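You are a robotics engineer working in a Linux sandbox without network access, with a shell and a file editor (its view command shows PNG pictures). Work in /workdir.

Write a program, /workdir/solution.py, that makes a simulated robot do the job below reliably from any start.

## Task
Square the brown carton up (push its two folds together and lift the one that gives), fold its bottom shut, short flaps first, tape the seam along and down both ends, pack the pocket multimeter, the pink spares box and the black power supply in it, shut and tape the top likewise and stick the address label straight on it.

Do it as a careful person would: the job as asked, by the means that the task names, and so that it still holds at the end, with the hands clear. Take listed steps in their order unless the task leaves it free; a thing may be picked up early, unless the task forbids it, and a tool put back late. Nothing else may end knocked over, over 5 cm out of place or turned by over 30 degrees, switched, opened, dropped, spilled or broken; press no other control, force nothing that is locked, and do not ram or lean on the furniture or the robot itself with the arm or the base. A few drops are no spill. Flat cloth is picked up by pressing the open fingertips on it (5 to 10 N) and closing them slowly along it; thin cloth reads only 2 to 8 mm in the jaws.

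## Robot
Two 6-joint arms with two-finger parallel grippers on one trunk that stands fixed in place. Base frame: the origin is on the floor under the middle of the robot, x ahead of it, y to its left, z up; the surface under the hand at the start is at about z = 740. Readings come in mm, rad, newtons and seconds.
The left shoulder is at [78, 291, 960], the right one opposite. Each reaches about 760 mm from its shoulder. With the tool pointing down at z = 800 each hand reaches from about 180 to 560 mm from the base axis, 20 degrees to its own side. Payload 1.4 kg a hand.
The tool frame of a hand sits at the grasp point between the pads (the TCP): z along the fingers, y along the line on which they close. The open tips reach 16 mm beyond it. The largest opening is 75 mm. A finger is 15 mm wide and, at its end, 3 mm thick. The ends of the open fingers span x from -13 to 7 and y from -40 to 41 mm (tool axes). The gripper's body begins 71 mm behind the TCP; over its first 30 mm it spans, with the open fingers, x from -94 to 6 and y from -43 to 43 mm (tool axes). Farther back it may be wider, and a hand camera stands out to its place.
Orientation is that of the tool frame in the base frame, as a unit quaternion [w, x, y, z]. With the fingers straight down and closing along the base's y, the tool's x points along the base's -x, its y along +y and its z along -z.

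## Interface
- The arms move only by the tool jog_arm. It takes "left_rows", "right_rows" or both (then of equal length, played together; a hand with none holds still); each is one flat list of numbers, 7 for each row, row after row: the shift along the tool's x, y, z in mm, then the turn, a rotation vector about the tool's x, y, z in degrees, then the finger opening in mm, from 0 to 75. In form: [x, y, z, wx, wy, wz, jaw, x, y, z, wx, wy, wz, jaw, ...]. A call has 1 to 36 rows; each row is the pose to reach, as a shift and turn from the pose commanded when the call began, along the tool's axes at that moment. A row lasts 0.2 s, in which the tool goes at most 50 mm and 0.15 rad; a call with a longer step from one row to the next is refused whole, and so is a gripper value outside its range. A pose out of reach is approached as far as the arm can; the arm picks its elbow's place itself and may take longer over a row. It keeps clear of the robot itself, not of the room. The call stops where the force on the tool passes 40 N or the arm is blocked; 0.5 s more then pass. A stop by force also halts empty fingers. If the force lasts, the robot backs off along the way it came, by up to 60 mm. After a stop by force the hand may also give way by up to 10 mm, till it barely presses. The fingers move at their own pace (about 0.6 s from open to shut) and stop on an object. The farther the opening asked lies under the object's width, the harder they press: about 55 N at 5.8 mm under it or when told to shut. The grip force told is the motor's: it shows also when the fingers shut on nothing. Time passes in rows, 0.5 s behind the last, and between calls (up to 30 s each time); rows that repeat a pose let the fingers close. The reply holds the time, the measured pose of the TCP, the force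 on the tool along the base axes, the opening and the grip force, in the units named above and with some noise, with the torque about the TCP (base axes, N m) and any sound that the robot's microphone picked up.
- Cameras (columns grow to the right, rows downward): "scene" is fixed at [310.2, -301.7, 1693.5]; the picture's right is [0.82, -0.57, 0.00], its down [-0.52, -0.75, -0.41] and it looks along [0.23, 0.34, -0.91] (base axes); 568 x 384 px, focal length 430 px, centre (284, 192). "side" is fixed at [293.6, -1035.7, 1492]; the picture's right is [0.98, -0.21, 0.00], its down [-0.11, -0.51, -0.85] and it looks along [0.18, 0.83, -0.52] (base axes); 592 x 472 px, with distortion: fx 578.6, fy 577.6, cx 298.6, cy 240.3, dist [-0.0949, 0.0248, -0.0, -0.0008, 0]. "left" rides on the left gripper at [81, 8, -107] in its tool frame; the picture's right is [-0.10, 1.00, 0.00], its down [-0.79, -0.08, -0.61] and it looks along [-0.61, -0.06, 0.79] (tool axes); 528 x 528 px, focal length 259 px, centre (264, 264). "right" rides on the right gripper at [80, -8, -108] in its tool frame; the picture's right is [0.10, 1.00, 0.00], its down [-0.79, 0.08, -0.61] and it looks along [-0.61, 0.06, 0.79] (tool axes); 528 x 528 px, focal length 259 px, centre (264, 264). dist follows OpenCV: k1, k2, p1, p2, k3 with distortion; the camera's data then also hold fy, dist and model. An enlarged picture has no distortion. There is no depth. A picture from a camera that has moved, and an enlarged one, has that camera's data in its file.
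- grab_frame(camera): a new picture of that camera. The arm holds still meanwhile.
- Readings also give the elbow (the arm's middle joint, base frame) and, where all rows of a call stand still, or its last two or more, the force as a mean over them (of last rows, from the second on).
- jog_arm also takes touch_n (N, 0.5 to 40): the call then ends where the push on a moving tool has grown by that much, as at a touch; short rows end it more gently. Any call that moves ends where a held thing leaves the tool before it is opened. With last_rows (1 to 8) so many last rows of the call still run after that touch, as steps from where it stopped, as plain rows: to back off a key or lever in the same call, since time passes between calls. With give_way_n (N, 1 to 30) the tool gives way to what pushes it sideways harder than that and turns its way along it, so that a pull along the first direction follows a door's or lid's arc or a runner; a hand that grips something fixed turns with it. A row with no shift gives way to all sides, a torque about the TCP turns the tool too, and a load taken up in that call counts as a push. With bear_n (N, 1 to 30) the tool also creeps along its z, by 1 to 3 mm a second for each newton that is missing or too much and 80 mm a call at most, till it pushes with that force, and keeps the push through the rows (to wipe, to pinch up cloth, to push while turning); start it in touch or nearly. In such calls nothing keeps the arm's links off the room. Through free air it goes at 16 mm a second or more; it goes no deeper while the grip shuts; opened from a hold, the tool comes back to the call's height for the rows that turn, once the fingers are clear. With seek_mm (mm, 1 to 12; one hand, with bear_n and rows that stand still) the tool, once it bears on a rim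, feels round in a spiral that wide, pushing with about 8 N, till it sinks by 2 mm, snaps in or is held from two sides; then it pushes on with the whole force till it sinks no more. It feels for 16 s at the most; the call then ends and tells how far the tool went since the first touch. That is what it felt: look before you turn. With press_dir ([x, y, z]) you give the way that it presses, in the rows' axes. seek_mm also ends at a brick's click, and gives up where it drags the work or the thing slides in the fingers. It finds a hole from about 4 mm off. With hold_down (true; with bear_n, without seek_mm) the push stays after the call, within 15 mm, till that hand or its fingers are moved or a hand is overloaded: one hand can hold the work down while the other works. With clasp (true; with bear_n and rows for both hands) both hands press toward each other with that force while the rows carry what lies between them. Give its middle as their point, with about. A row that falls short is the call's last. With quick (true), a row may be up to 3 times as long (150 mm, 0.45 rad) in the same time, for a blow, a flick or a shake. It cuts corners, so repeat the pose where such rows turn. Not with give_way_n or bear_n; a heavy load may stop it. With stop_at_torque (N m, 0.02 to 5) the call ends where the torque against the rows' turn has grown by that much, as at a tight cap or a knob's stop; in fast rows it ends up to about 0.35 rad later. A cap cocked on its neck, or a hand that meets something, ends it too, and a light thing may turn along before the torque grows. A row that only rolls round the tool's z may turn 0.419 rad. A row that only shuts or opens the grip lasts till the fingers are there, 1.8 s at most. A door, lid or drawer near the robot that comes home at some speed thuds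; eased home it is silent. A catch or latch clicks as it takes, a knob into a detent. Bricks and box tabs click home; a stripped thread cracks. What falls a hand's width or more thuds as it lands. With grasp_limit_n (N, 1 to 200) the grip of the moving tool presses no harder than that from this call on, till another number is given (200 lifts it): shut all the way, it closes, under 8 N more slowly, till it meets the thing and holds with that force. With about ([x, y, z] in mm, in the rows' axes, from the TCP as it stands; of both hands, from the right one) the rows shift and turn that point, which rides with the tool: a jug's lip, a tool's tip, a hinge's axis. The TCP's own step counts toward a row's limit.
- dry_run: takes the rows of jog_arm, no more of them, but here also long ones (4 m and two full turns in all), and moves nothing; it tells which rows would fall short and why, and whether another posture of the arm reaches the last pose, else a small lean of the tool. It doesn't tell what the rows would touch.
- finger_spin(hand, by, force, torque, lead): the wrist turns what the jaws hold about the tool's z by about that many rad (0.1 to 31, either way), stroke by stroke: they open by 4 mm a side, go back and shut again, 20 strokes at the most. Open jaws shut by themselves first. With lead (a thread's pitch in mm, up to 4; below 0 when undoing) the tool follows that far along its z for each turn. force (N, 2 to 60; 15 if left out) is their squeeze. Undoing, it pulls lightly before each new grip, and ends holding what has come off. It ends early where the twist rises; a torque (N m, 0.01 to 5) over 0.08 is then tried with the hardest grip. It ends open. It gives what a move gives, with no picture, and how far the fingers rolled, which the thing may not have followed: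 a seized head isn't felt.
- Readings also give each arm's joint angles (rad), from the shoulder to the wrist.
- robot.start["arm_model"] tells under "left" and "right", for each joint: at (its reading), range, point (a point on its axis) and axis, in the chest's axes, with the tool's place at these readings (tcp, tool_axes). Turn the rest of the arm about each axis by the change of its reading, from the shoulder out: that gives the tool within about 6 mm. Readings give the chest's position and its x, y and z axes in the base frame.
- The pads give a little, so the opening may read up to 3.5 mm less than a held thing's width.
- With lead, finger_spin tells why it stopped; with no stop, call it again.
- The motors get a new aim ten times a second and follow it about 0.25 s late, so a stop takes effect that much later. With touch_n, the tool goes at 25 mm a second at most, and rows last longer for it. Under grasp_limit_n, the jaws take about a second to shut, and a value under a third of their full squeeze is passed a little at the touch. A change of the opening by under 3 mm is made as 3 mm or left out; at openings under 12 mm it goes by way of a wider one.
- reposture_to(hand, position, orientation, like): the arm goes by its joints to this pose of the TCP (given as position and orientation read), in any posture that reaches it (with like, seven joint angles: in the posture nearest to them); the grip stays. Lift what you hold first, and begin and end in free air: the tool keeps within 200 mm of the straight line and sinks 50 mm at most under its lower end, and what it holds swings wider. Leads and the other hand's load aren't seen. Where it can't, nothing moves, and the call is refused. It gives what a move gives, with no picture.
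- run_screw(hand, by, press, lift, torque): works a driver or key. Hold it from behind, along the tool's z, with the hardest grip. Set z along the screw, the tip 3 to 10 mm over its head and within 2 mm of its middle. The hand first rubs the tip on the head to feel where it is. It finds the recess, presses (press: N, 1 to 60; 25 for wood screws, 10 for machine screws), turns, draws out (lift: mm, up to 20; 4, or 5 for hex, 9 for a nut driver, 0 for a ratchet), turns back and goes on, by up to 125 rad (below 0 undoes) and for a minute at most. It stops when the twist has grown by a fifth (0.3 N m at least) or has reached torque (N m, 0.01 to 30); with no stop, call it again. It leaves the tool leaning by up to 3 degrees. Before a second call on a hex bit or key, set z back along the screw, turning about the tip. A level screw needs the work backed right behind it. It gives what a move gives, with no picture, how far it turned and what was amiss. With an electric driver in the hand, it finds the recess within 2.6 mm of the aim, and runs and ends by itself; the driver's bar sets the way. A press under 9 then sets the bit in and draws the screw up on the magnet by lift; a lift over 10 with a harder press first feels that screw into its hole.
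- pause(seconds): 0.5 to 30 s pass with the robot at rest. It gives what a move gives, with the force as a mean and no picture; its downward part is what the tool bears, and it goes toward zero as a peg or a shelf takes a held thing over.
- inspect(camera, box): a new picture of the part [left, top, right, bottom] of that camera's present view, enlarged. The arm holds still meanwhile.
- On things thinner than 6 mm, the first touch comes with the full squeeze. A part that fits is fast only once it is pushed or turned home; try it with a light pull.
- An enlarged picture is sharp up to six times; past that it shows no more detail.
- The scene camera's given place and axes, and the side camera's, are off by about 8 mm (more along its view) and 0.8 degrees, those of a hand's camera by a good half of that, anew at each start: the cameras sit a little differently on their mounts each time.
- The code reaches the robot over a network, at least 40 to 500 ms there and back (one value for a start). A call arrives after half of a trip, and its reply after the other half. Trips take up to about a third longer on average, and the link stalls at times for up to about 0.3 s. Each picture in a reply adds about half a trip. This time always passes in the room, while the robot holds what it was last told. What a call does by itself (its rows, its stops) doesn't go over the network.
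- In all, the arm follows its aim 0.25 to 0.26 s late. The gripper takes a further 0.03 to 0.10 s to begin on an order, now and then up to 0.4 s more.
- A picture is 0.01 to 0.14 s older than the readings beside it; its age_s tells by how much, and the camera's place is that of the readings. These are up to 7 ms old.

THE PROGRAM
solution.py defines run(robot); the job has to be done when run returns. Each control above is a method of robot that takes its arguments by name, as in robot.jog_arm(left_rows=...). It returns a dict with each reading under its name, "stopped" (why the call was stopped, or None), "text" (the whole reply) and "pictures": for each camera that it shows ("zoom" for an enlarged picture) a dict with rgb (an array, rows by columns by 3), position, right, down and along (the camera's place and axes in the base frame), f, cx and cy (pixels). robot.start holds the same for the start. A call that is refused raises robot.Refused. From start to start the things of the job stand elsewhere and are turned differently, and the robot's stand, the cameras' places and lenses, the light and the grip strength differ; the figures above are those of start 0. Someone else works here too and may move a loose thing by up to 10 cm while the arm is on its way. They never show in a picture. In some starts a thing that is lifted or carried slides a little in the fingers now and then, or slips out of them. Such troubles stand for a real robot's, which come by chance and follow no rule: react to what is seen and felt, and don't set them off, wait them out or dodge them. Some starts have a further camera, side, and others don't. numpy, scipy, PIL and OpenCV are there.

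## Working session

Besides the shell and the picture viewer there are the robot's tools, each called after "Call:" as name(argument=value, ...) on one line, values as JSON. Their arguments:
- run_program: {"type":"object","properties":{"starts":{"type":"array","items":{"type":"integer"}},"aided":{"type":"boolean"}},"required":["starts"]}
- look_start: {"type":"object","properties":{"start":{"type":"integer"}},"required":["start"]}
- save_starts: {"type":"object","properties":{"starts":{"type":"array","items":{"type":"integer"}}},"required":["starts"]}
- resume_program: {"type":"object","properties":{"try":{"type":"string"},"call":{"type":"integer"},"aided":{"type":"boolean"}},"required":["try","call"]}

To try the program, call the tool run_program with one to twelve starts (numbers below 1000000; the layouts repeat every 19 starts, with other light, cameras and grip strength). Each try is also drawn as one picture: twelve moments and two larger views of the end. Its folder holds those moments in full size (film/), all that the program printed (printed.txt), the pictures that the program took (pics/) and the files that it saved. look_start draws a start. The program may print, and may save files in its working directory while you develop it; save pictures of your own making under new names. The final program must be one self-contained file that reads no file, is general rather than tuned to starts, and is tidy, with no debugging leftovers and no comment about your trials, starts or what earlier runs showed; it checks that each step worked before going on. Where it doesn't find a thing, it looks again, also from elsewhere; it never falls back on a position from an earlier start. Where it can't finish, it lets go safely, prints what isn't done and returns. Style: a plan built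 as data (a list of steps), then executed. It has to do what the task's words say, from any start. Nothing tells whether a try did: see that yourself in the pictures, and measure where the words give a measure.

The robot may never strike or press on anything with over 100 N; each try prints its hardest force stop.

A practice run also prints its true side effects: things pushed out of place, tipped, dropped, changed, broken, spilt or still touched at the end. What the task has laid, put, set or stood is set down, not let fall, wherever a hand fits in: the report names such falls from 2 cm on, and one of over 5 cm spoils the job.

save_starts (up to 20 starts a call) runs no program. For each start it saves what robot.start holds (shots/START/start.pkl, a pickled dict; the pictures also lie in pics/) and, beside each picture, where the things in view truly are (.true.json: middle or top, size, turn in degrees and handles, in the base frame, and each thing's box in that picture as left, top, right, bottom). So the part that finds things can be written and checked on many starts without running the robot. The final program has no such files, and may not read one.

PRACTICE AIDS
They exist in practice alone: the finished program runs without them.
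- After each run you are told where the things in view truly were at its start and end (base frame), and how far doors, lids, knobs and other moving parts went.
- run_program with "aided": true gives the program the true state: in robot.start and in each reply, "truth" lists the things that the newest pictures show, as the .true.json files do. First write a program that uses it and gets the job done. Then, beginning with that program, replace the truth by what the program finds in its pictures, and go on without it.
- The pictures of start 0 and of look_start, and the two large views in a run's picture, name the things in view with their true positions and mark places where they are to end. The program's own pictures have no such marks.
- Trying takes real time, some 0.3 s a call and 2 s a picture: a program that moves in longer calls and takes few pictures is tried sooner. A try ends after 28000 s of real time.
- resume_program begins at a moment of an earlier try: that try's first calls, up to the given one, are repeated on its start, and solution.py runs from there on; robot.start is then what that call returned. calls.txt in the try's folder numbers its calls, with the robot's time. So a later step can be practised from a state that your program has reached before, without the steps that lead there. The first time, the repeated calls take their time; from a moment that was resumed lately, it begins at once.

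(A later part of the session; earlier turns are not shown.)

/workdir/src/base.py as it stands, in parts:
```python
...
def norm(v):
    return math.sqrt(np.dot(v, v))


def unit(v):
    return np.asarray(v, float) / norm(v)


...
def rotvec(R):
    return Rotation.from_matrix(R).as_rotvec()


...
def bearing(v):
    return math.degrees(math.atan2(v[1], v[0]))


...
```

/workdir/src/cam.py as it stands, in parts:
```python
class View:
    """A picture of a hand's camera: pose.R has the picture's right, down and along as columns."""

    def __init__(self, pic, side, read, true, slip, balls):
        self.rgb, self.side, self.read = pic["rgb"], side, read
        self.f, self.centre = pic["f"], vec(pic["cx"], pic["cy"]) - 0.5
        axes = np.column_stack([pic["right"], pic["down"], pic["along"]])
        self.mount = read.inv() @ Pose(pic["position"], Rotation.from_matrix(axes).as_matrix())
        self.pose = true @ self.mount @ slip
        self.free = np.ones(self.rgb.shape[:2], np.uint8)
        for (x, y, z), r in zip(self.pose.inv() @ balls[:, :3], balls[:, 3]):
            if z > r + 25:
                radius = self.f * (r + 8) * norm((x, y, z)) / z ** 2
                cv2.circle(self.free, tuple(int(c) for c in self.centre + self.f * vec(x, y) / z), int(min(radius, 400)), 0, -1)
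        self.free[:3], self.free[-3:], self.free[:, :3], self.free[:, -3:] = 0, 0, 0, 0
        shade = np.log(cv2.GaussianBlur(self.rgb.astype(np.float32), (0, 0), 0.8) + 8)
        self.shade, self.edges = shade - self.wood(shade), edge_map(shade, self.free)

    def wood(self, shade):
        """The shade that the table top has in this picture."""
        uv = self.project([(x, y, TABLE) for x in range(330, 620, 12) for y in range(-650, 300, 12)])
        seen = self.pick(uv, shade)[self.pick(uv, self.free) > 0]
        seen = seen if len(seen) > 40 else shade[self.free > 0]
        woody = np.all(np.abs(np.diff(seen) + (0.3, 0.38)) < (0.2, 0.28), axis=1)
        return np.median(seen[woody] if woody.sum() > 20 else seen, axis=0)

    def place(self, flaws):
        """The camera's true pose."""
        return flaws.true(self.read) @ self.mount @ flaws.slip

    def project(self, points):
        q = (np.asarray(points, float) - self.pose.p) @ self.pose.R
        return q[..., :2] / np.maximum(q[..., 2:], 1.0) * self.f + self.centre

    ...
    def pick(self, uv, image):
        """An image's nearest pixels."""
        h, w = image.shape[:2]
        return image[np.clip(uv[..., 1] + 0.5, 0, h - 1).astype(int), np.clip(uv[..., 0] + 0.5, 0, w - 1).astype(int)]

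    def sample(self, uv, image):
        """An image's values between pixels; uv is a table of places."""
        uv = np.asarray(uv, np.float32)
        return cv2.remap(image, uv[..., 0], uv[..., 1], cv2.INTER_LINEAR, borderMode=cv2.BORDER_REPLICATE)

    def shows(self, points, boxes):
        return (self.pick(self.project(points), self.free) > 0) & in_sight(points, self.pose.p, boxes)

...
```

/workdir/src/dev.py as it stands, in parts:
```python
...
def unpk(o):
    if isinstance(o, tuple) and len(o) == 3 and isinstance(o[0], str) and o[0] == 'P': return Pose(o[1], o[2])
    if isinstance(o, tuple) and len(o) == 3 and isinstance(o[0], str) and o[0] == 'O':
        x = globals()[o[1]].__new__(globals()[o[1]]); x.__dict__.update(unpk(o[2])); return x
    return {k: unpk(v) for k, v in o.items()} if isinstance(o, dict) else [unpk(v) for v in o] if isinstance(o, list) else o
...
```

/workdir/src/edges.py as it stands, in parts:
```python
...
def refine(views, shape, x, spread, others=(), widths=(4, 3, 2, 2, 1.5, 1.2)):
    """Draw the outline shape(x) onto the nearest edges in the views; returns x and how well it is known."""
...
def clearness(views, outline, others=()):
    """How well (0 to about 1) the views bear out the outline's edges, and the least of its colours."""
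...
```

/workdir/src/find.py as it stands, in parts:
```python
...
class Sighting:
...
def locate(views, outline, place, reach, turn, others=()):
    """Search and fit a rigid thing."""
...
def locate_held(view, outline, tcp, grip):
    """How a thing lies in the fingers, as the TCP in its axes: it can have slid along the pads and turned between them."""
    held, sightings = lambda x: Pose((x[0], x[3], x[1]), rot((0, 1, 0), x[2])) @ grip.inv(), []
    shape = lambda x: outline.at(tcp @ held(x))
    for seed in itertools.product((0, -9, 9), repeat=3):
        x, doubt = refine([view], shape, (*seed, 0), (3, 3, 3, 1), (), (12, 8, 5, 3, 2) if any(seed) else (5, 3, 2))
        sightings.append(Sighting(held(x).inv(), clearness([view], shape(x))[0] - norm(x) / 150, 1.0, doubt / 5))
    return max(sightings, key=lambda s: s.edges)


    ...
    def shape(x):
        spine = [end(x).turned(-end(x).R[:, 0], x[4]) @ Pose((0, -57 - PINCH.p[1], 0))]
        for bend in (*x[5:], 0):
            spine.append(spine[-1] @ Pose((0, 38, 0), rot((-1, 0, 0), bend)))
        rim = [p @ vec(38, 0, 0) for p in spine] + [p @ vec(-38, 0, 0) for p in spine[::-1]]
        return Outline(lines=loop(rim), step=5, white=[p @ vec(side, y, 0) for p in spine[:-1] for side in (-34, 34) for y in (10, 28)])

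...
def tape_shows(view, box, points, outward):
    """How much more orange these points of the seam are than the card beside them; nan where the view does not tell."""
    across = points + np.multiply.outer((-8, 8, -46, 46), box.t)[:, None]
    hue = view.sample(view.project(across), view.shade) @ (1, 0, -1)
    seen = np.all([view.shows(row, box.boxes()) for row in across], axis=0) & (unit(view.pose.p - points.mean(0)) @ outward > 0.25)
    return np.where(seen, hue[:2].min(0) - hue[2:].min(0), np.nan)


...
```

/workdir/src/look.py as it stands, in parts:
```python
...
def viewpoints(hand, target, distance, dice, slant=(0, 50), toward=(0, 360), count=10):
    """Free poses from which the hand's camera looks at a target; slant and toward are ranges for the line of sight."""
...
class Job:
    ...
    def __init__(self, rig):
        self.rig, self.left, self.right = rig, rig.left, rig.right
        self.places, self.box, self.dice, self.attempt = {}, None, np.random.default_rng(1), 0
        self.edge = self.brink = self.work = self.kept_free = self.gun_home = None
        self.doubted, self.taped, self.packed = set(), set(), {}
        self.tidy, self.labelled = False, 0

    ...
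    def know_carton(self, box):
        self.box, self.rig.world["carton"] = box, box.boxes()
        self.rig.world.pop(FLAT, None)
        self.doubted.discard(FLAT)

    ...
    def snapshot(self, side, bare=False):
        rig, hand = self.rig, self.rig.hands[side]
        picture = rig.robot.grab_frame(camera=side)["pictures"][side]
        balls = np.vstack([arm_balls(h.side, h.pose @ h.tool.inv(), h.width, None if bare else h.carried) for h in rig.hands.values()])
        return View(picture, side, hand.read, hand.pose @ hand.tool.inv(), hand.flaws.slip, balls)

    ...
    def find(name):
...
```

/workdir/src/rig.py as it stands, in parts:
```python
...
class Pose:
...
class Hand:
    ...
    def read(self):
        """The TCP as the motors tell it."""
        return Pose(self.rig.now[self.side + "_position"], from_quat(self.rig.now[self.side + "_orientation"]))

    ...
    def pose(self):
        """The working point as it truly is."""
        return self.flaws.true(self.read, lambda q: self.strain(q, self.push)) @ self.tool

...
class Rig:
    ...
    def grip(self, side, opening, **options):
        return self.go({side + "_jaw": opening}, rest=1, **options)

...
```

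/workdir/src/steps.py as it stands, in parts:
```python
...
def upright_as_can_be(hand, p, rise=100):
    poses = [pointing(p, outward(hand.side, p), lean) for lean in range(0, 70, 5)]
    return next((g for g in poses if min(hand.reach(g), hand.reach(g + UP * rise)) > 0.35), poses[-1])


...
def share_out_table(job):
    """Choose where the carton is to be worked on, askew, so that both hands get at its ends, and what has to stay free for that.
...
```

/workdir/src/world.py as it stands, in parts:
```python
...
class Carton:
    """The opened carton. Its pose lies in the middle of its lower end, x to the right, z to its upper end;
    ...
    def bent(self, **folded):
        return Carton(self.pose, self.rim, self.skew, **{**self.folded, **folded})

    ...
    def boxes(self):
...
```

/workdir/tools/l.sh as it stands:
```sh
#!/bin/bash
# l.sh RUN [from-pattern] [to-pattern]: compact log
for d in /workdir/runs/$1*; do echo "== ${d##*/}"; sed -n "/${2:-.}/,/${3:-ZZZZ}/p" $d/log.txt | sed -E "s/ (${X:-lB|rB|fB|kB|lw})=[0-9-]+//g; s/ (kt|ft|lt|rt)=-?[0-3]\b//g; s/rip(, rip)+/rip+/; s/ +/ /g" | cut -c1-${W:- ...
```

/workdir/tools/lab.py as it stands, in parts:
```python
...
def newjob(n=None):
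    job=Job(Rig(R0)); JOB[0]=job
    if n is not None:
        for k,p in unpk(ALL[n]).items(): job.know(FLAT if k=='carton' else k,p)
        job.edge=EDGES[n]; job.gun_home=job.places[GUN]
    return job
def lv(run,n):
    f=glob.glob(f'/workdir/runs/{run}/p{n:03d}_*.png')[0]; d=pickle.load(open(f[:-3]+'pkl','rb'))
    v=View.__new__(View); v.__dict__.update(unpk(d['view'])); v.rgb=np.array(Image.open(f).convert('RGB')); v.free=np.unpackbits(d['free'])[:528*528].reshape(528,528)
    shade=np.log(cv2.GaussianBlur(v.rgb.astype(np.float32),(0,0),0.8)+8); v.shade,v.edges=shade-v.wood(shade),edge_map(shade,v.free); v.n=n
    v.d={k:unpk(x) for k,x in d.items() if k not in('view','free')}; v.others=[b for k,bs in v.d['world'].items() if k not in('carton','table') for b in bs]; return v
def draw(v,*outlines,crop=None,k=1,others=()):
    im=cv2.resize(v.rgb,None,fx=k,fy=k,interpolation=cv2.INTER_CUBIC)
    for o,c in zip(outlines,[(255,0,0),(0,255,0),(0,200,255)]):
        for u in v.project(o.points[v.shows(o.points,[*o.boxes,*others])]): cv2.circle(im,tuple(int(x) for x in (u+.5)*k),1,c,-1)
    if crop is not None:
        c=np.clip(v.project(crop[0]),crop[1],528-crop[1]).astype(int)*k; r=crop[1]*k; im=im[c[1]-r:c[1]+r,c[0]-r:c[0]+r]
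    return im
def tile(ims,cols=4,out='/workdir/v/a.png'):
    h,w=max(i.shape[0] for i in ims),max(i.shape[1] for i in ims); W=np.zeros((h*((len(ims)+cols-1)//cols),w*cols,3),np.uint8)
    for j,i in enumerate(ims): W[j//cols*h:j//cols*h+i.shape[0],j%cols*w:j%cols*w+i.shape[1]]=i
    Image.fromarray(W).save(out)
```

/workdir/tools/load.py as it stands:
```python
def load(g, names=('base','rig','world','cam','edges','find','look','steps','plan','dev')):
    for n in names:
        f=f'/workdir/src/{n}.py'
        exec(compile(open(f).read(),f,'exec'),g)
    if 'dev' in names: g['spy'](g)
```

Call:
resume_program(try="057_start0", call=266, aided=true)

```text
start 0: the program ran to its end; ended at 985 s after 125 calls; force stops 0; side effects: none; picture: runs/060_start0/film.png
truly, at the start (base frame, mm): pocket multimeter middle [516.0, 271.0, 754.0], turned -132.0 degrees; brown carton inside top [474.0, -66.0, 818.0], turned -89.0 degrees; pink spares box middle [389.0, 198.0, 754.0], turned 136.0 degrees; black power supply middle [501.0, 120.0, 755.0], turned 1.0 degrees; address label middle [629.0, 182.0, 815.0], turned -87.0 degrees; brown carton front bottom flap middle [430.0, -67.0, 742.0], turned to 0.0 degrees (shut 90.0, open 0.0); brown carton left bottom flap middle [433.0, -32.0, 748.0], turned to 0.0 degrees (shut 90.0, open 0.0); brown carton back bottom flap middle [432.0, -217.0, 751.0], turned to 0.0 degrees (shut 90.0, open 0.0); brown carton right bottom flap middle [436.0, -252.0, 744.0], turned to -0.0 degrees (shut 90.0, open 0.0); brown carton left wall middle [516.0, -31.0, 748.0], turned to 2.0 degrees (shut 90.0, open 0.0); brown carton back wall middle [518.0, -216.0, 751.0], turned to 178.0 degrees (shut 90.0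, open 0.0); brown carton right wall middle [519.0, -251.0, 744.0], turned to 2.0 degrees (shut 90.0, open 0.0); brown carton left top flap middle [598.0, -29.0, 748.0], turned to 0.0 degrees (shut 90.0, open 0.0); brown carton front top flap middle [602.0, -65.0, 742.0], turned to 0.0 degrees (shut 90.0, open 0.0); brown carton back top flap middle [605.0, -214.0, 751.0], turned to 0.0 degrees (shut 90.0, open 0.0); brown carton right top flap middle [601.0, -250.0, 744.0], turned to -0.0 degrees (shut 90.0, open 0.0)
truly, at the end (base frame, mm): brown carton middle [498.0, -131.0, 790.0], turned -63.0 degrees; pocket multimeter middle [392.0, -195.0, 762.0], turned 27.0 degrees; brown carton inside top [430.0, -166.0, 748.0], turned -63.0 degrees; pink spares box middle [438.0, -121.0, 761.0], turned -152.0 degrees; black power supply middle [480.0, -209.0, 762.0], turned -152.0 degrees; address label middle [629.0, 182.0, 815.0], turned -87.0 degrees; brown carton back top flap middle [365.0, -207.0, 876.0], turned to 0.2 degrees (shut 90.0, open 0.0); brown carton front top flap middle [498.0, -131.0, 876.0], turned to 1.2 degrees (shut 90.0, open 0.0); brown carton right top flap middle [484.0, -269.0, 872.0], turned to -1.5 degrees (shut 90.0, open 0.0); brown carton left top flap middle [381.0, -71.0, 872.0], turned to 1.9 degrees (shut 90.0, open 0.0); brown carton back wall middle [365.0, -207.0, 790.0], turned to 92.5 degrees (shut 90.0, open 0.0); brown carton right wall middle [483.0, -268.0, 790.0], turned to 87.5 degrees (shut 90.0, open 0.0); brown carton left wall middle [380.0, -70.0, 790.0], turned to 87.5 degrees (shut 90.0, open 0.0); brown carton back bottom flap middle [399.0, -190.0, 742.0], turned to 90.2 degrees (shut 90.0, open 0.0); brown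 carton right bottom flap middle [464.0, -235.0, 746.0], turned to 89.9 degrees (shut 90.0, open 0.0); brown carton front bottom flap middle [464.0, -148.0, 742.0], turned to 90.2 degrees (shut 90.0, open 0.0)
truly, parts that move: brown carton front bottom flap turns from 90 (shut) to 0 (open) degrees: 0 at the start, 0 to 90.3 on the way, 90.2 at the end; brown carton left bottom flap turns from 90 (shut) to 0 (open) degrees: 0 at the start, 0 to 91.7 on the way, 89.9 at the end; brown carton back bottom flap turns from 90 (shut) to 0 (open) degrees: 0 at the start, 0 to 90.3 on the way, 90.2 at the end; brown carton right bottom flap turns from 90 (shut) to 0 (open) degrees: -0 at the start, -0 to 90 on the way, 89.9 at the end; brown carton left wall turns from 90 (shut) to 0 (open) degrees: 2 at the start, 2 to 87.5 on the way, 87.5 at the end; brown carton back wall turns from 90 (shut) to 0 (open) degrees: 178 at the start, 92.5 to 178 on the way, 92.5 at the end; brown carton right wall turns from 90 (shut) to 0 (open) degrees: 2 at the start, 2 to 87.5 on the way, 87.5 at the end; brown carton left top flap turns from 90 (shut) to 0 (open) degrees: 0 at the start, 0 to 15.1 on the way, 1.9 at the end
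```

```bash
cd /workdir; tools/l.sh 060 | cut -c1-150; ls runs/060_start0 | tr '\n' ' '
```

```text
== 060_start0
 see multimeter p1 e0.52 c0.38 d0.2 moved [2.1 0.3] 
took pocket multimeter 54.9 lm0,0,1 F0,0,1 rm0,-1,-1 F-1,1,-1 C 499 -130 790 -63 90
held 57.6 [-0.4 0.5 0.9] 4.2 lm0,0,-2 F0,0,-3 rm0,-1,-1 F-1,1,-1 C 499 -130 790 -63 90
held 62.6 [-0. 0.4 -0.9] -1.5 lm-2,0,-1 F3,-2,-1 rm0,-1,-1 F0,1,-1 C 499 -130 790 -63 90
 see multimeter p4 e0.52 c0.30 d0.2 moved [1.8 0.5] 
 see multimeter p5 e0.50 c0.61 d0.2 moved [4.3 0.4] 
took pocket multimeter 54.9 lm1,0,0 F1,0,0 rm1,1,1 F0,1,1 C 499 -130 790 -63 90
held 60.2 [-1.1 0.4 2.2] -0.7 lm1,0,0 F0,0,-1 rm0,-1,-2 F0,0,-3 C 499 -130 790 -63 90
 see box p7 e0.24 d0.6 UNSURE moved [24.3 0.3] skew -1/2 [1 1 0 2] 1s
 see box p8 e0.40 d0.5 moved [1.7 0.3] skew -3/2 [0 1 1 1] 1s
held 58.6 [-1.5 0.3 1.3] -1.2 lm1,0,0 F0,0,0 rm-1,-1,0 F0,0,-1 C 499 -130 790 -63 90
in lm1,0,0 F0,0,0 rm0,0,1 F-1,0,0 C 499 -130 790 -63 90
down 54.9 lm1,0,0 F0,0,0 rm-1,0,1 F0,0,0 C 499 -130 790 -63 90
out lm1,0,0 F0,0,0 rm0,0,-1 F1,0,-1 C 499 -130 790 -63 90
 see box p10 e0.45 d0.2 moved [1.3 0.1] skew -2/2 [0 0 0 2] 1s
 see multimeter p11 e0.55 c0.24 d0.3 UNSURE moved [5.9 0.2] 
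MARK pm call 305 t=791
 see box p12 e0.46 d0.3 moved [0.3 0.2] skew -2/2 [ 0 0 -1 2] 1s
beside lm1,0,0 F0,0,0 rm0,0,1 F0,0,1 C 499 -130 790 -63 90
pushed lm1,0,0 F0,0,0 rm3,2,2 F2,0,0 C 498 -130 790 -62 90
 see box p13 e0.41 d0.2 moved [1.7 0.1] skew -2/2 [ 0 0 -1 2] 1s
 see multimeter p14 e0.49 c0.36 d0.3 moved [56. 1.] 
inside [ 4.8 -48.9] -1.0 lm1,0,0 F0,0,0 rm1,-1,-1 F2,0,0 C 498 -130 790 -62 90
MARK aside call 315 t=812
 see pink p15 e0.60 c0.56 d0.3 moved [0.9 0.2] 
took pink spares box 48.7 lm0,0,0 F-1,0,0 rm0,0,0 F1,0,0 C 498 -130 790 -62 90
held 79.5 [-2.5 -0.4 -5.8] -17.1 lm-1,0,-1 F1,0,-2 rm0,0,0 F1,0,0 C 498 -130 790 -62 90
held 89.9 [-0.4 0.2 0.2] -1.1 lm0,1,0 F-3,2,0 rm0,0,0 F1,-1,0 C 498 -130 790 -62 90
 see pink p18 e0.66 c0.59 d0.4 moved [12.6 0.3] 
 see pink p19 e0.62 c0.91 d0.3 moved [1.6 0.1] 
took pink spares box 48.7 lm0,-1,-1 F1,0,0 rm0,0,0 F0,0,0 C 498 -130 790 -62 90
held 74.5 [0.5 0.7 0.8] -1.1 lm0,-1,-1 F1,0,0 rm0,0,-2 F0,0,-2 C 498 -130 790 -62 90
 see box p21 e0.33 d0.2 moved [0.9 0.2] skew -2/2 [ 1 0 -1 1] 1s
 see box p22 e0.56 d0.3 moved [1. 0.] skew -2/2 [ 2 0 -1 3] 1s
held 76.4 [ 0.4 -0.6 0.7] -0.6 lm0,-1,-1 F0,0,0 rm0,-1,0 F-1,0,-1 C 498 -130 790 -62 90
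in lm0,-1,-1 F0,0,0 rm0,-1,2 F0,0,1 C 498 -130 790 -62 90
down 48.7 lm0,-1,-1 F0,0,0 rm1,0,2 F0,0,1 C 498 -130 790 -62 90
out lm0,-1,-1 F0,0,0 rm1,-1,-1 F-1,0,-1 C 498 -130 790 -62 90
 see box p24 e0.41 d0.2 moved [1.6 0.1] skew -2/2 [ 1 0 -1 2] 1s
 see pink p25 e0.64 c0.22 d0.4 UNSURE moved [2.7 0.2] 
MARK pp call 354 t=900
 see supply p26 e0.81 c0.81 d0.3 moved [1.6 0.9] 
took black power supply 47.9 lm0,0,0 F1,-1,1 rm0,0,-1 F1,0,0 C 498 -130 790 -62 90
held 71.3 [ 1. -1.4 -0.3] -2.7 lm0,0,-2 F0,0,-3 rm0,0,-1 F1,0,0 C 498 -130 790 -62 90
held 67.9 [ 0.9 -1.3 -0.4] -0.4 lm-1,1,-2 F3,-2,-2 rm0,0,-1 F1,0,1 C 498 -130 790 -62 90
 see supply p29 e0.74 c0.65 d0.3 moved [1.6 0.6] 
 see supply p30 e0.72 c0.61 d0.2 moved [0.4 0.3] 
took black power supply 44.8 lm0,1,-1 F0,0,0 rm0,0,1 F0,0,1 C 498 -130 790 -62 90
held 82.0 [-0.6 0.2 -0.5] 0.6 lm0,1,-1 F0,0,0 rm1,0,-1 F-2,-2,-3 C 498 -130 790 -62 90
 see box p32 e0.39 d0.5 moved [2.8 1.2] skew 0/2 [ 1 1 -1 1] 1s
held 64.4 [-1. 0.1 -1. ] 0.7 lm0,1,-1 F0,0,0 rm0,-1,-1 F3,2,0 C 498 -130 790 -62 90
in lm0,1,-1 F0,0,0 rm0,-1,1 F0,0,0 C 498 -130 790 -62 90
down 44.8 lm0,1,-1 F0,0,0 rm0,-1,1 F-1,1,0 C 498 -131 790 -63 90
out lm0,1,-1 F0,0,0 rm1,-1,-2 F-1,0,-1 C 498 -131 790 -63 90
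 see box p34 e0.43 d0.2 moved [3. 1.2] skew -2/2 [ 1 -1 -1 1] 1s
 see supply p35 e0.64 c0.31 d0.6 moved [5.7 2.9] 
inside [56.8 25.4] 2.9 lm0,1,-1 F0,0,0 rm-1,0,0 F3,0,1 C 498 -131 790 -63 90
MARK ps call 391 t=985
calls.txt film film.png log.txt mark_aside.pkl mark_pm.pkl mark_pp.pkl mark_ps.pkl p001_left.pkl p001_left.png p002_held_left.pkl p002_held_left.png p003_held_left.pkl p003_held_left.png p004_left.pkl p004_left.png p005_right.pkl p005_right.png p006_held_right.pkl p006_held_right.png p007_right.pkl p007_right.png p008_right.pkl p008_right.png p009_held_right.pkl p009_held_right.png p010_right.pkl p010_right.png p011_right.pkl p011_right.png p012_right.pkl p012_right.png p013_right.pkl p013_right.png p014_right.pkl p014_right.png p015_left.pkl p015_left.png p016_held_left.pkl p016_held_left.png p017_held_left.pkl p017_held_left.png p018_left.pkl p018_left.png p019_right.pkl p019_right.png p020_held_right.pkl p020_held_right.png p021_right.pkl p021_right.png p022_right.pkl p022_right.png p023_held_right.pkl p023_held_right.png p024_right.pkl p024_right.png p025_right.pkl p025_right.png p026_left.pkl p026_left.png p027_held_left.pkl p027_held_left.png p028_held_left.pkl p028_held_left.png p029_left.pkl p029_left.png p030_right.pkl p030_right.png p031_held_right.pkl p031_held_right.png p032_right.pkl p032_right.png p033_held_right.pkl p033_held_right.png p034_right.pkl p034_right.png p035_right.pkl p035_right.png pics printed.txt solution.py 
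```

```bash
cd /workdir; cat > /tmp/w/h5.py <<'E'
exec(open('/workdir/tools/lab.py').read())
def held_view(run,n):
    v=lv(run,n); h=v.d['hands'][v.side]
    class RG: now=v.d['now']
    h.rig=RG; return v,h
ims=[]
for n in (16,17):
    v,h=held_view('060_start0',n); grip=HOLDS[h.held].point@h.tool.inv(); tcp=h.pose@h.tool.inv(); O=CLOSE_LOOKS[h.held]
    s=locate_held(v,O,tcp,grip); print(grip.p,np.degrees(rotvec(grip.R))); ims.append(draw(v,O.at(tcp@grip.inv()),O.at(tcp@s.found.inv())))
for n,name in ((11,METER),(14,METER),(25,SPARES),(35,SUPPLY)):
    v=lv('060_start0',n); box=v.d['box']; s=locate([v],INSIDE_LOOKS[name],box.place,90,90,box.boxes()); O=INSIDE_LOOKS[name].at(s.found)
    for c,p in O.colours.items():
        sh=v.sample(v.project(p)[None],v.shade)[0][v.shows(p,box.boxes())]; r,g,b=sh.T; print(n,c,np.round(np.median([r-g,b-g,g],axis=1),2).tolist(),COLOURS[c][0])
    if n==35: ims.append(draw(v,O))
tile(ims,3)
E
python3 /tmp/w/h5.py
```

```text
[ 0.  0. 21.] [180.  -0.   0.]
[ 4.1 -0.4 16.2] [178.   -0.   26.8]
11 yellow [0.009999999776482582, -0.4399999976158142, 0.49000000953674316] (0.0, -0.65, 0.05)
11 black [-0.20000000298023224, 0.3700000047683716, -0.09000000357627869] (-0.15, 0.27, -0.75)
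14 yellow [0.009999999776482582, -0.49000000953674316, 0.38999998569488525] (0.0, -0.65, 0.05)
14 black [-0.20999999344348907, 0.36000001430511475, -0.25999999046325684] (-0.15, 0.27, -0.75)
25 pink [0.12999999523162842, 0.41999998688697815, 0.6399999856948853] (0.13, 0.31, 0.15)
35 black [-0.20999999344348907, 0.36000001430511475, -0.1899999976158142] (-0.15, 0.27, -0.75)
```

View /workdir/v/a.png

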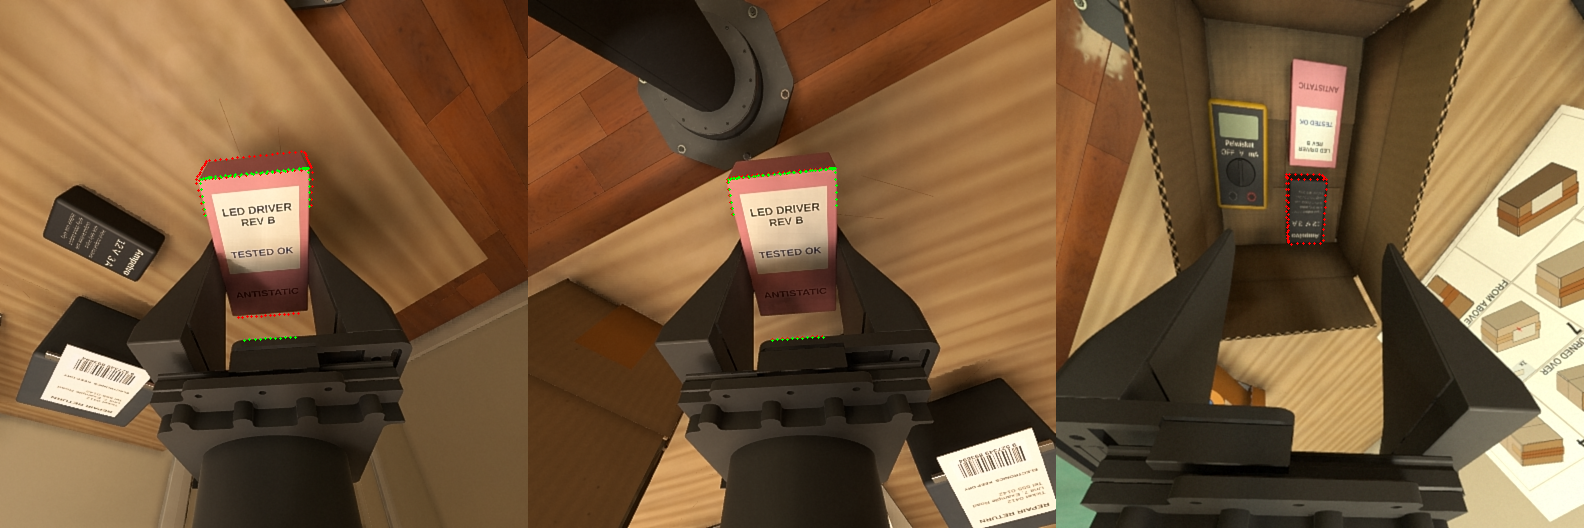

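```bash
cd /workdir; python3 - <<'E'
s=open('src/cam.py').read()
s=s.replace("def __init__(self, pic, side, read, true, slip, balls):","def __init__(self, pic, side, read, true, slip, balls, boxes):").replace("shade - self.wood(shade),","shade - self.wood(shade, boxes),")
s=s.replace('''    def wood(self, shade):
        """The shade that the table top has in this picture."""
        uv = self.project([(x, y, TABLE) for x in range(330, 620, 12) for y in range(-650, 300, 12)])
        seen = self.pick(uv, shade)[self.pick(uv, self.free) > 0]
''','''    def wood(self, shade, boxes):
        """The shade that the table top has in this picture, where the boxes do not hide it."""
        points = np.array([(x, y, TABLE) for x in range(330, 620, 12) for y in range(-650, 300, 12)], float)
        seen = self.pick(self.project(points), shade)[self.shows(points, boxes)]
''')
open('src/cam.py','w').write(s)
s=open('src/look.py').read()
s=s.replace("hand.flaws.slip, balls)",'hand.flaws.slip, balls, rig.world.get("carton", ()))')
open('src/look.py','w').write(s)
s=open('tools/lab.py').read()
s=s.replace("v.wood(shade)","v.wood(shade,unpk(d['world']).get('carton',()))")
s+='''def held_view(run,n):
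    v=lv(run,n); h=v.d['hands'][v.side]
    class RG: now=v.d['now']
    h.rig=RG; return v,h
'''
open('tools/lab.py','w').write(s)
E
cat > /tmp/w/h6.py <<'E'
exec(open('/workdir/tools/lab.py').read())
for n,name in ((11,METER),(14,METER),(25,SPARES),(35,SUPPLY),(35,METER),(35,SPARES)):
    v=lv('060_start0',n); box=v.d['box']; s=locate([v],INSIDE_LOOKS[name],box.place,90,90,box.boxes()); print(n,name[:9],'%.2f %.2f'%(s.edges,s.colours),(box.place.inv()@s.found).p[:2],end=' | ')
print()
for run,ns in (('060_start0',(2,6,9,16,20,23,27,31,33)),('057_start0',(22,26,33,35,39,43,46))):
  for n in ns:
    v,h=held_view(run,n); name=h.held; grip0=HOLDS[name].point@h.tool.inv(); tcp=h.pose@h.tool.inv(); O=CLOSE_LOOKS[name]; out=[]
    for off in ((0,0,0),(6,0,0),(-6,0,0),(0,6,0),(0,0,10),(0,0,-10),(10,5,0),(0,5,15)):
        grip=grip0@Pose((off[0],0,off[1]),rot((0,1,0),off[2]))
        held=lambda x: Pose((x[0], x[3], x[1]), rot((0, 1, 0), x[2])) @ grip.inv(); shape=lambda x:O.at(tcp@held(x))
        x,d=refine([v],shape,(0,0,0,0),(3,3,3,1),(),(5,3,2)); g=held(x).inv().gap(grip0); out.append('%.2f(%d,%d)'%(clearness([v],shape(x))[0],*g))
    print(n,name[:6],*out)
E
python3 /tmp/w/h6.py
```

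```text
11 pocket mu 0.55 0.59 [5.2 1.5] | 14 pocket mu 0.49 0.46 [  4.8 -48.9] | 25 pink spar 0.64 0.81 [-39.2  28.5] | 35 black pow 0.64 0.86 [56.8 25.8] | 35 pocket mu 0.51 0.54 [  3.  -47.1] | 35 pink spar 0.65 0.84 [-41.3  28.5] | 
2 pocket 0.40(1,0) 0.33(2,0) 0.31(4,0) 0.48(2,1) 0.53(2,6) 0.57(0,4) 0.12(11,1) 0.38(6,11)
6 pocket 0.62(2,0) 0.50(6,2) 0.36(4,2) 0.36(1,0) 0.20(1,8) 0.33(2,7) 0.27(11,1) 0.18(7,14)
9 pocket 0.59(1,0) 0.49(5,2) 0.30(5,2) 0.57(1,0) 0.30(4,7) 0.35(3,8) 0.23(11,1) 0.25(6,11)
16 pink s 0.80(4,1) 0.36(13,1) 0.38(5,5) 0.79(3,1) 0.80(4,1) 0.40(2,7) 0.46(11,4) 0.92(6,17)
20 pink s 0.76(1,2) 0.56(3,0) 0.52(6,1) 0.75(0,2) 0.76(1,3) 0.46(1,7) 0.34(11,2) 0.61(2,6)
23 pink s 0.77(0,1) 0.49(4,1) 0.51(6,0) 0.76(0,1) 0.77(0,3) 0.63(2,8) 0.29(10,1) 0.66(1,6)
27 black  0.66(1,1) 0.62(3,4) 0.67(1,1) 0.67(1,1) 0.60(1,8) 0.63(1,5) 0.35(9,0) 0.56(1,12)
31 black  0.83(1,0) 0.42(3,3) 0.41(2,0) 0.69(3,1) 0.68(3,7) 0.50(1,8) 0.27(9,1) 0.48(4,11)
33 black  0.63(1,0) 0.36(3,3) 0.27(3,2) 0.64(1,0) 0.29(1,5) 0.40(1,8) 0.16(11,1) 0.44(6,16)
22 pocket 0.57(1,2) 0.13(6,1) 0.43(3,0) 0.43(3,1) 0.51(2,6) 0.51(0,5) 0.07(11,0) 0.42(8,11)
26 pocket 0.58(0,0) 0.37(7,1) 0.43(5,2) 0.55(1,0) 0.52(1,2) 0.19(1,4) 0.10(9,2) 0.24(6,10)
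33 pink s 0.66(2,0) 0.35(3,3) 0.10(3,0) 0.44(3,2) 0.30(2,7) 0.30(4,9) 0.16(11,1) 0.25(5,14)
35 pink s 0.67(2,0) 0.29(3,1) 0.09(3,0) 0.51(3,2) 0.01(3,7) 0.37(2,9) 0.14(11,0) 0.11(3,15)
39 black  0.82(1,1) 0.81(2,1) 0.26(7,1) 0.80(2,1) 0.75(0,3) 0.57(2,5) 0.22(10,1) 0.39(3,14)
43 black  0.63(1,1) 0.47(2,3) 0.40(8,0) 0.61(2,0) 0.56(1,5) 0.55(0,5) 0.17(12,1) 0.33(1,10)
46 black  0.51(0,1) 0.48(3,0) 0.29(7,1) 0.46(1,0) 0.48(2,9) 0.38(0,8) 0.11(13,0) 0.45(4,13)
```

```bash
cd /workdir; python3 - <<'E'
s=open('src/find.py').read()
s=s.replace("clearness([view], shape(x))[0] - norm(x) / 150, 1.0, doubt / 5))","clearness([view], shape(x))[0] - norm(x) / 150 + 0.18 * (not any(seed)), 1.0, doubt / 5))")
open('src/find.py','w').write(s)
E
tools/l.sh 057 "MARK long2" | cut -c1-130; tools/l.sh 056 "MARK long " | cut -c1-130
```

```text
== 057_start0
MARK long2 call 415 t=1058
 see gun p61 e0.71 c0.41 d0.1 moved [0.9 0.2] 
took tape gun 21.8 lm0,0,0 F1,0,0 rm0,0,0 F0,1,0 kt=53 ft=53 lt=89 rt=89 C 506 -138 790 -60 90
held 67.6 [-0.3 0.1 -0.6] -0.5 lm0,0,0 F1,0,0 rm0,-2,-2 F0,0,-5 kt=53 ft=53 lt=89 rt=89 C 506 -138 790 -60 90
 see box p63 e0.39 d0.3 moved [4.7 0.2] skew -3/2 [89 88 52 55] kt=53 ft=53 lt=89 rt=89 1s
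held 67.4 [-0.5 -0.8 -4.6] -3.8 lm-9,10,-9 F-4,4,24 rm1,-2,1 F1,-1,-4 kt=90 ft=90 lt=90 rt=90 C 506 -138 790 -60 90
tape [135. 0.3 -53.2] lm-9,10,-9 F-4,4,23 rm1,-1,1 F2,-1,-4 kt=90 ft=90 lt=90 rt=90 C 506 -138 790 -60 90
tape [130.6 1.8 -51.9] rip lm-9,10,-9 F-5,6,24 rm6,-7,2 F4,-6,-2 kt=90 ft=90 lt=90 rt=90 C 506 -138 790 -60 90
tape [129.5 2.1 -3.6] snap, rip lm-9,10,-9 F-5,5,23 rm6,-6,1 F3,-4,-5 kt=90 ft=90 lt=90 rt=90 C 506 -138 790 -60 90
tape [105. 1.6 23.2] lm-9,9,-9 F-4,4,24 rm2,0,3 F3,-2,-5 kt=90 ft=90 lt=90 rt=90 C 506 -138 790 -60 90
tape [106.7 1.8 16.5] rip lm-8,9,-9 F-4,3,24 rm3,-1,3 F1,-1,7 kt=90 ft=90 lt=90 rt=90 C 506 -138 790 -60 90
tape [82.1 1. 16.9] rip lm-8,9,-9 F-5,4,24 rm-1,3,1 F3,-2,7 kt=90 ft=90 lt=90 rt=90 C 506 -138 790 -60 90
tape [ 9.4 1.4 16.7] rip+ lm-8,9,-9 F-4,5,24 rm1,1,1 F2,-1,6 kt=90 ft=90 lt=90 rt=90 C 506 -138 790 -60 90
tape [-92.9 1. 13.3] rip+ lm-4,1,-1 F1,1,23 rm-1,3,-2 F-1,-1,4 kt=90 ft=90 lt=90 rt=90 C 506 -138 790 -60 90
tape [-101.1 1.2 12.2] rip lm-4,1,-1 F0,2,24 rm0,3,-3 F0,-3,4 kt=90 ft=90 lt=90 rt=90 C 506 -138 790 -60 90
tape [-109.1 2.9 12.3] lm-5,1,-1 F0,0,23 rm0,5,-3 F-1,-2,3 kt=90 ft=90 lt=90 rt=90 C 506 -138 790 -60 90
tape [-139.5 7.1 -9.4] lm-5,1,-1 F0,1,23 rm-7,27,-25 F-1,-2,-3 kt=90 ft=90 lt=90 rt=90 C 506 -138 790 -60 90
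tape [-125.3 1.7 -7.9] rip lm-5,0,-1 F1,2,23 rm1,2,0 F-3,6,-3 kt=90 ft=90 lt=90 rt=90 C 506 -138 790 -60 90
tape [-124.7 1.5 -54.4] rip, snap, rip lm-5,0,-1 F1,1,23 rm1,2,0 F-4,6,-3 kt=90 ft=90 lt=90 rt=90 C 506 -138 790 -60 90
tape [-206.4 2.3 -54.3] lm-5,0,-1 F1,1,23 rm2,2,4 F2,5,-5 kt=90 ft=90 lt=90 rt=90 C 506 -138 790 -60 90
 !! call 450 None ['right hand out of reach, approached as far as the arm can: row 3 (row 3: the arm would meet the other arm; sho
TROUBLE tape2 a hand was stopped: out of reach
 at lm-5,0,-1 F1,3,23 rm0,0,0 F0,0,-8 kt=90 ft=90 lt=90 rt=90 C 506 -138 790 -60 90
MARK trouble1 call 451 t=1157
held 66.0 [-0.6 1. 1.2] 1.0 lm1,-1,0 F1,1,1 rm1,-2,2 F-3,4,-4 kt=90 ft=90 lt=90 rt=90 C 506 -138 790 -60 90
 see gun p67 e0.70 c0.32 d0.1 moved [1.3 0.8] 
 see box p68 e0.44 d0.2 moved [4.9 0.9] skew -3/2 [89 88 24 75] kt=90 ft=90 lt=90 rt=90 2s
 see box p68 e0.35 d0.2 moved [5.6 0.9] skew -3/2 [ 0 0 24 75] kt=90 ft=90 lt=90 rt=90 2s
 see box p68 e0.26 d0.8 UNSURE moved [14.1 0.9] skew -2/2 [-1 -1 67 57] kt=90 ft=90 lt=90 rt=90 2s
 see box p68 e0.15 d0.4 UNSURE moved [14.6 0.3] skew -2/2 [ 5 43 0 7] kt=90 ft=90 lt=90 rt=90 2s
 see box p70 e0.40 d1.0 moved [3.6 1.2] skew -0/2 [88 86 24 79] kt=90 ft=90 lt=90 rt=90 1s
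fold lm-2,1,1 F0,0,1 rm0,-1,0 F-3,0,0 kt=90 ft=90 lt=90 rt=90 C 506 -138 790 -60 90
fold lm-3,6,-6 F0,5,15 rm0,-1,0 F-2,0,0 kt=90 ft=90 lt=90 rt=90 C 506 -138 790 -60 90
fold lm-6,4,-5 F4,2,14 rm23,2,-4 F-2,0,0 kt=90 ft=90 lt=90 rt=90 C 505 -139 790 -60 90
TROUBLE long2 the long flaps are caught
 at lm-6,4,-5 F4,2,14 rm23,2,-4 F-2,0,0 kt=90 ft=90 lt=90 rt=90 C 505 -139 790 -60 90
MARK trouble2 call 477 t=1226
== 056_start0
MARK long call 170 t=459
 see gun p5 e0.71 c0.51 d0.1 moved [5.9 0.1] 
took tape gun 21.8 lm1,0,-1 F1,0,0 rm0,0,0 F-1,2,0 C 356 -217 864 -50 90
held 66.0 [-0.1 0.1 -0.7] -0.5 lm1,0,-1 F1,0,0 rm-1,-2,-1 F1,0,-5 C 356 -217 864 -50 90
 see box p7 e0.44 d0.2 moved [3.9 0.1] skew 3/2 [92 88 53 53] 1s
held 65.7 [ 0.3 -0.9 -4.7] -3.5 lm-7,9,-8 F-3,3,22 rm1,0,1 F1,-1,-4 C 355 -217 864 -50 90
tape [133.7 0.5 -53.1] lm-7,9,-8 F-2,4,23 rm1,0,1 F2,-1,-4 C 355 -217 864 -50 90
tape [127.9 0.9 -53.1] lm-6,9,-8 F-4,4,21 rm5,-4,1 F2,-5,-5 C 355 -217 864 -50 90
tape [127.1 -0.8 -6.4] rip lm-6,9,-8 F-4,4,22 rm3,-5,-1 F1,-2,-4 C 355 -217 864 -50 90
tape [103.9 1. 21.9] lm-6,8,-8 F-3,3,21 rm1,1,1 F2,-2,-3 C 355 -217 864 -50 90
tape [106.4 4.1 17.3] rip lm-6,8,-8 F-4,4,21 rm5,1,4 F1,-1,9 C 355 -217 864 -50 90
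tape [84. 3.7 17.8] rip lm-6,8,-8 F-4,4,21 rm2,3,2 F3,-2,8 C 355 -217 864 -50 90
tape [11.5 3. 17.9] rip+ lm-6,8,-8 F-2,4,22 rm3,1,2 F4,-1,7 C 355 -217 864 -50 90
tape [-92.4 1.2 14.6] rip+ lm-4,0,0 F1,1,24 rm-1,3,-1 F1,-3,1 C 354 -218 864 -50 90
tape [-100.2 0.9 13.8] rip lm-4,0,0 F0,1,24 rm-1,2,-2 F0,-3,3 C 354 -218 864 -50 90
tape [-108.8 2.3 13.3] lm-4,-1,0 F2,1,23 rm-1,4,-2 F-1,-2,4 C 354 -218 864 -50 90
tape [-137.2 4.4 -10.2] lm-4,-1,0 F1,1,24 rm-13,22,-26 F0,0,-2 C 354 -218 864 -50 90
tape [-124.8 2.1 -7.3] rip lm-4,-1,0 F1,1,25 rm1,2,1 F-5,7,-4 C 354 -218 864 -50 90
tape [-125.1 2.4 -53.3] rip lm-4,-1,0 F0,1,24 rm1,3,1 F-4,6,-2 C 354 -218 864 -50 90
tape [-206.9 2.7 -55.3] lm-4,-1,0 F0,1,24 rm1,3,3 F1,0,-5 C 354 -218 864 -50 90
held 66.8 [-0.1 1.1 -4.6] -2.1 lm1,0,-1 F0,0,0 rm-2,-1,-1 F2,-4,-5 C 354 -218 864 -50 90
 see gun p10 e0.70 c0.25 d0.1 UNSURE moved [2.9 0.5] 
 see gun p11 e0.68 c0.73 d0.2 moved [3. 0.5] 
 see box p12 e0.43 d0.1 moved [4. 0.4] skew 2/2 [92 88 64 91] 2s
TROUBLE tape the tape does not hold
 at lm0,1,0 F0,0,1 rm0,0,0 F2,0,0 C 354 -218 864 -50 90
MARK trouble1 call 220 t=595
```

```bash
cd /workdir; cat > /tmp/w/lf.py <<'E'
exec(open('/workdir/tools/lab.py').read())
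best=[]
for run in ('060_start0','057_start0'):
  for f in sorted(glob.glob(f'/workdir/runs/{run}/p*.png')):
    n=int(f.split('/')[-1][1:4]); d=pickle.load(open(f[:-3]+'pkl','rb')); v=View.__new__(View); v.__dict__.update(unpk(d['view'])); v.free=np.unpackbits(d['free'])[:528*528].reshape(528,528)
    P=unpk(d['places'])[LEAFLET]@SHEET; g=np.array([P@(x,0,z) for x in range(-200,201,40) for z in range(10,300,40)])
    best.append((v.shows(g,[]).mean()/norm(v.pose.p-g.mean(0))*abs(unit(v.pose.p-g.mean(0))@P.R[:,1]),run,n))
acc=0;W=0
for _,run,n in sorted(best)[-6:]:
    v=lv(run,n); P=v.d['places'][LEAFLET]@SHEET; x,z=np.meshgrid(np.linspace(-210,210,1260),np.linspace(300,0,900)); uv=v.project(P@np.dstack([x,0*x,z]))
    im=cv2.remap(v.rgb,*np.float32(uv).transpose(2,0,1),cv2.INTER_CUBIC); print(run,n)
Image.fromarray(im).save('/workdir/v/a.png')
E
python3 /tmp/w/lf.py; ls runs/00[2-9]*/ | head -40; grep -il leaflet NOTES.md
```

```text
057_start0 56
057_start0 53
060_start0 12
060_start0 32
060_start0 33
057_start0 52
runs/002_start5/:
calls.txt
carton.png
film
film.png
gun.png
gun2.png
hand.png
label.png
leaf.png
leaf1.png
leaf2.png
leaf3.png
pics
printed.txt
solution.py

runs/003_start3/:
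calls.txt
film
film.png
pics
printed.txt
scene0.png
scene1.png
scene2.png
side0.png
side1.png
side2.png
solution.py

runs/003_start7/:
calls.txt
film
film.png
pics
printed.txt
scene0.png
scene1.png
scene2.png
NOTES.md
```

View /workdir/v/a.png

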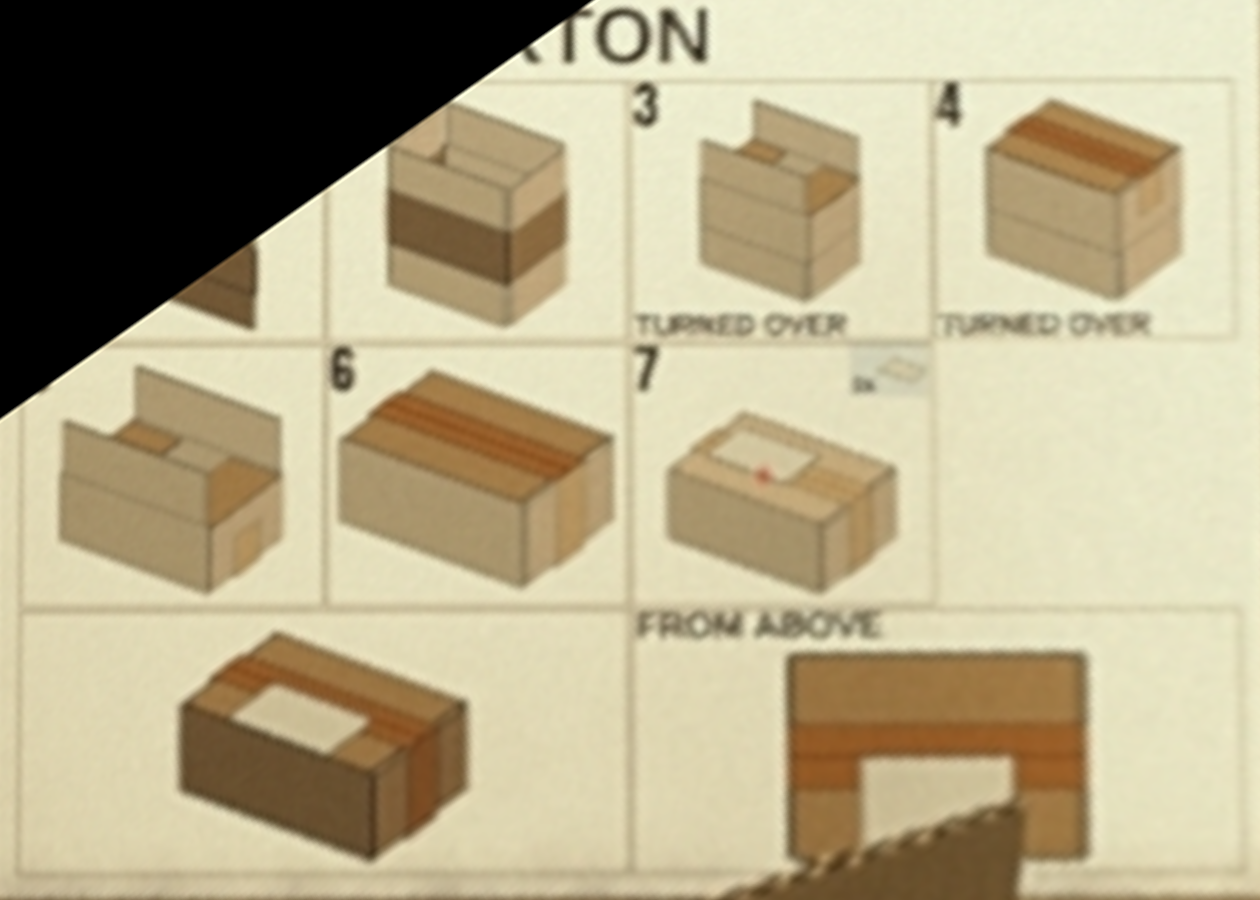

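```bash
cd /workdir; cat > /tmp/w/vp.py <<'E'
exec(open('/workdir/tools/lab.py').read())
for n in (0,4,9,12):
  job=newjob(n); job.brink=300; share_out_table(job)
  for k in ITEMS: del job.rig.world[k]
  for rim in (ON_FLAPS,ON_BOTTOM):
    job.know_carton(Carton(job.work[rim],rim,near=90,far=90,left=90,right=90))
    job.left.goal=upright_as_can_be(job.left,vec(300,380,1010),0); job.right.goal=upright_as_can_be(job.right,vec(300,-480,1010),0)
    print(n,rim,[len(viewpoints(job.rig.hands[side],job.box.at(s*100),d,job.dice,(30,60),bearing(-s*job.box.u)+vec(-w,w))) for side,s in zip(SIDES,(-1,1)) for d,w in ((260,35),(220,35),(220,55),(180,45))])
v=[lv('057_start0',n) for n in (68,69,70,71)]
box=v[0].d['box'].bent(near=90,far=90)
for x in v:
    print(x.side,box.pose.inv()@x.pose.p, np.round(10*tape_shows(x,box,np.array([box.at(q,0,CARD) for q in range(-98,99,28)]),UP),1),[np.round(10*tape_shows(x,box,np.array([box.at(s*(LONG/2+CARD+3),0,z) for z in(-14,-24,-34)]),s*box.u),1) for s in(-1,1)])
E
python3 /tmp/w/vp.py
```

```text
0 172.0 [10, 10, 10, 10, 0, 0, 7, 0]
0 99.5 [10, 10, 10, 10, 7, 4, 10, 8]
4 172.0 [10, 10, 10, 10, 0, 0, 7, 0]
4 99.5 [10, 10, 10, 10, 6, 3, 10, 6]
9 172.0 [10, 10, 10, 10, 0, 0, 6, 0]
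9 99.5 [10, 10, 10, 10, 6, 3, 10, 6]
12 172.0 [10, 10, 10, 10, 0, 0, 5, 0]
12 99.5 [10, 10, 10, 10, 1, 0, 10, 4]
left [-289.5  -74.1  374.8] [5.6 6.3 nan 6.9 7.2 7.1 7.  7.2] [array([4.4, 4.6, 4. ]), array([nan, nan, nan])]
right [ -55.3 -244.2  362.9] [7.9 7.1 7.  7.2 7.2 6.9 6.8 nan] [array([nan, nan, nan]), array([nan, nan, nan])]
left [-169.3   84.7  171.8] [nan 7.4 5.8 4.4 3.8 3.5 3.7 3.9] [array([nan, nan, nan]), array([nan, nan, nan])]
right [ 138.6 -127.7  215.8] [7.4 8.4 8.6 8.5 8.5 8.6 nan nan] [array([nan, nan, nan]), array([nan, nan, nan])]
```

```bash
cd /workdir; cat > /tmp/w/vp.py <<'E'
exec(open('/workdir/tools/lab.py').read())
for n in (0,4,9,12,15):
  job=newjob(n); job.brink=300; share_out_table(job)
  for k in ITEMS: del job.rig.world[k]
  for rim in (ON_FLAPS,ON_BOTTOM):
    job.know_carton(Carton(job.work[rim],rim,near=90,far=90,left=90,right=90))
    job.left.goal=upright_as_can_be(job.left,vec(300,380,1010),0); job.right.goal=upright_as_can_be(job.right,vec(300,-480,1010),0)
    print(n,rim,[len(viewpoints(job.right,job.box.at(113,0,-20),d,job.dice,sl,bearing(-job.box.u)+vec(*w),99)) for d,sl,w in ((230,(35,70),(-55,55)),(230,(35,70),(-62,-30)),(280,(35,70),(-62,-30)),(190,(35,70),(-62,-30)),(230,(35,70),(30,62)))])
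E
python3 /tmp/w/vp.py
```

```text
0 172.0 [0, 10, 8, 3, 0]
0 99.5 [7, 54, 40, 20, 0]
4 172.0 [0, 10, 8, 3, 0]
4 99.5 [5, 38, 30, 19, 0]
9 172.0 [0, 10, 7, 2, 0]
9 99.5 [6, 48, 36, 20, 0]
12 172.0 [0, 7, 6, 2, 0]
12 99.5 [5, 32, 24, 13, 0]
15 172.0 [0, 5, 6, 2, 0]
15 99.5 [2, 19, 19, 9, 0]
```

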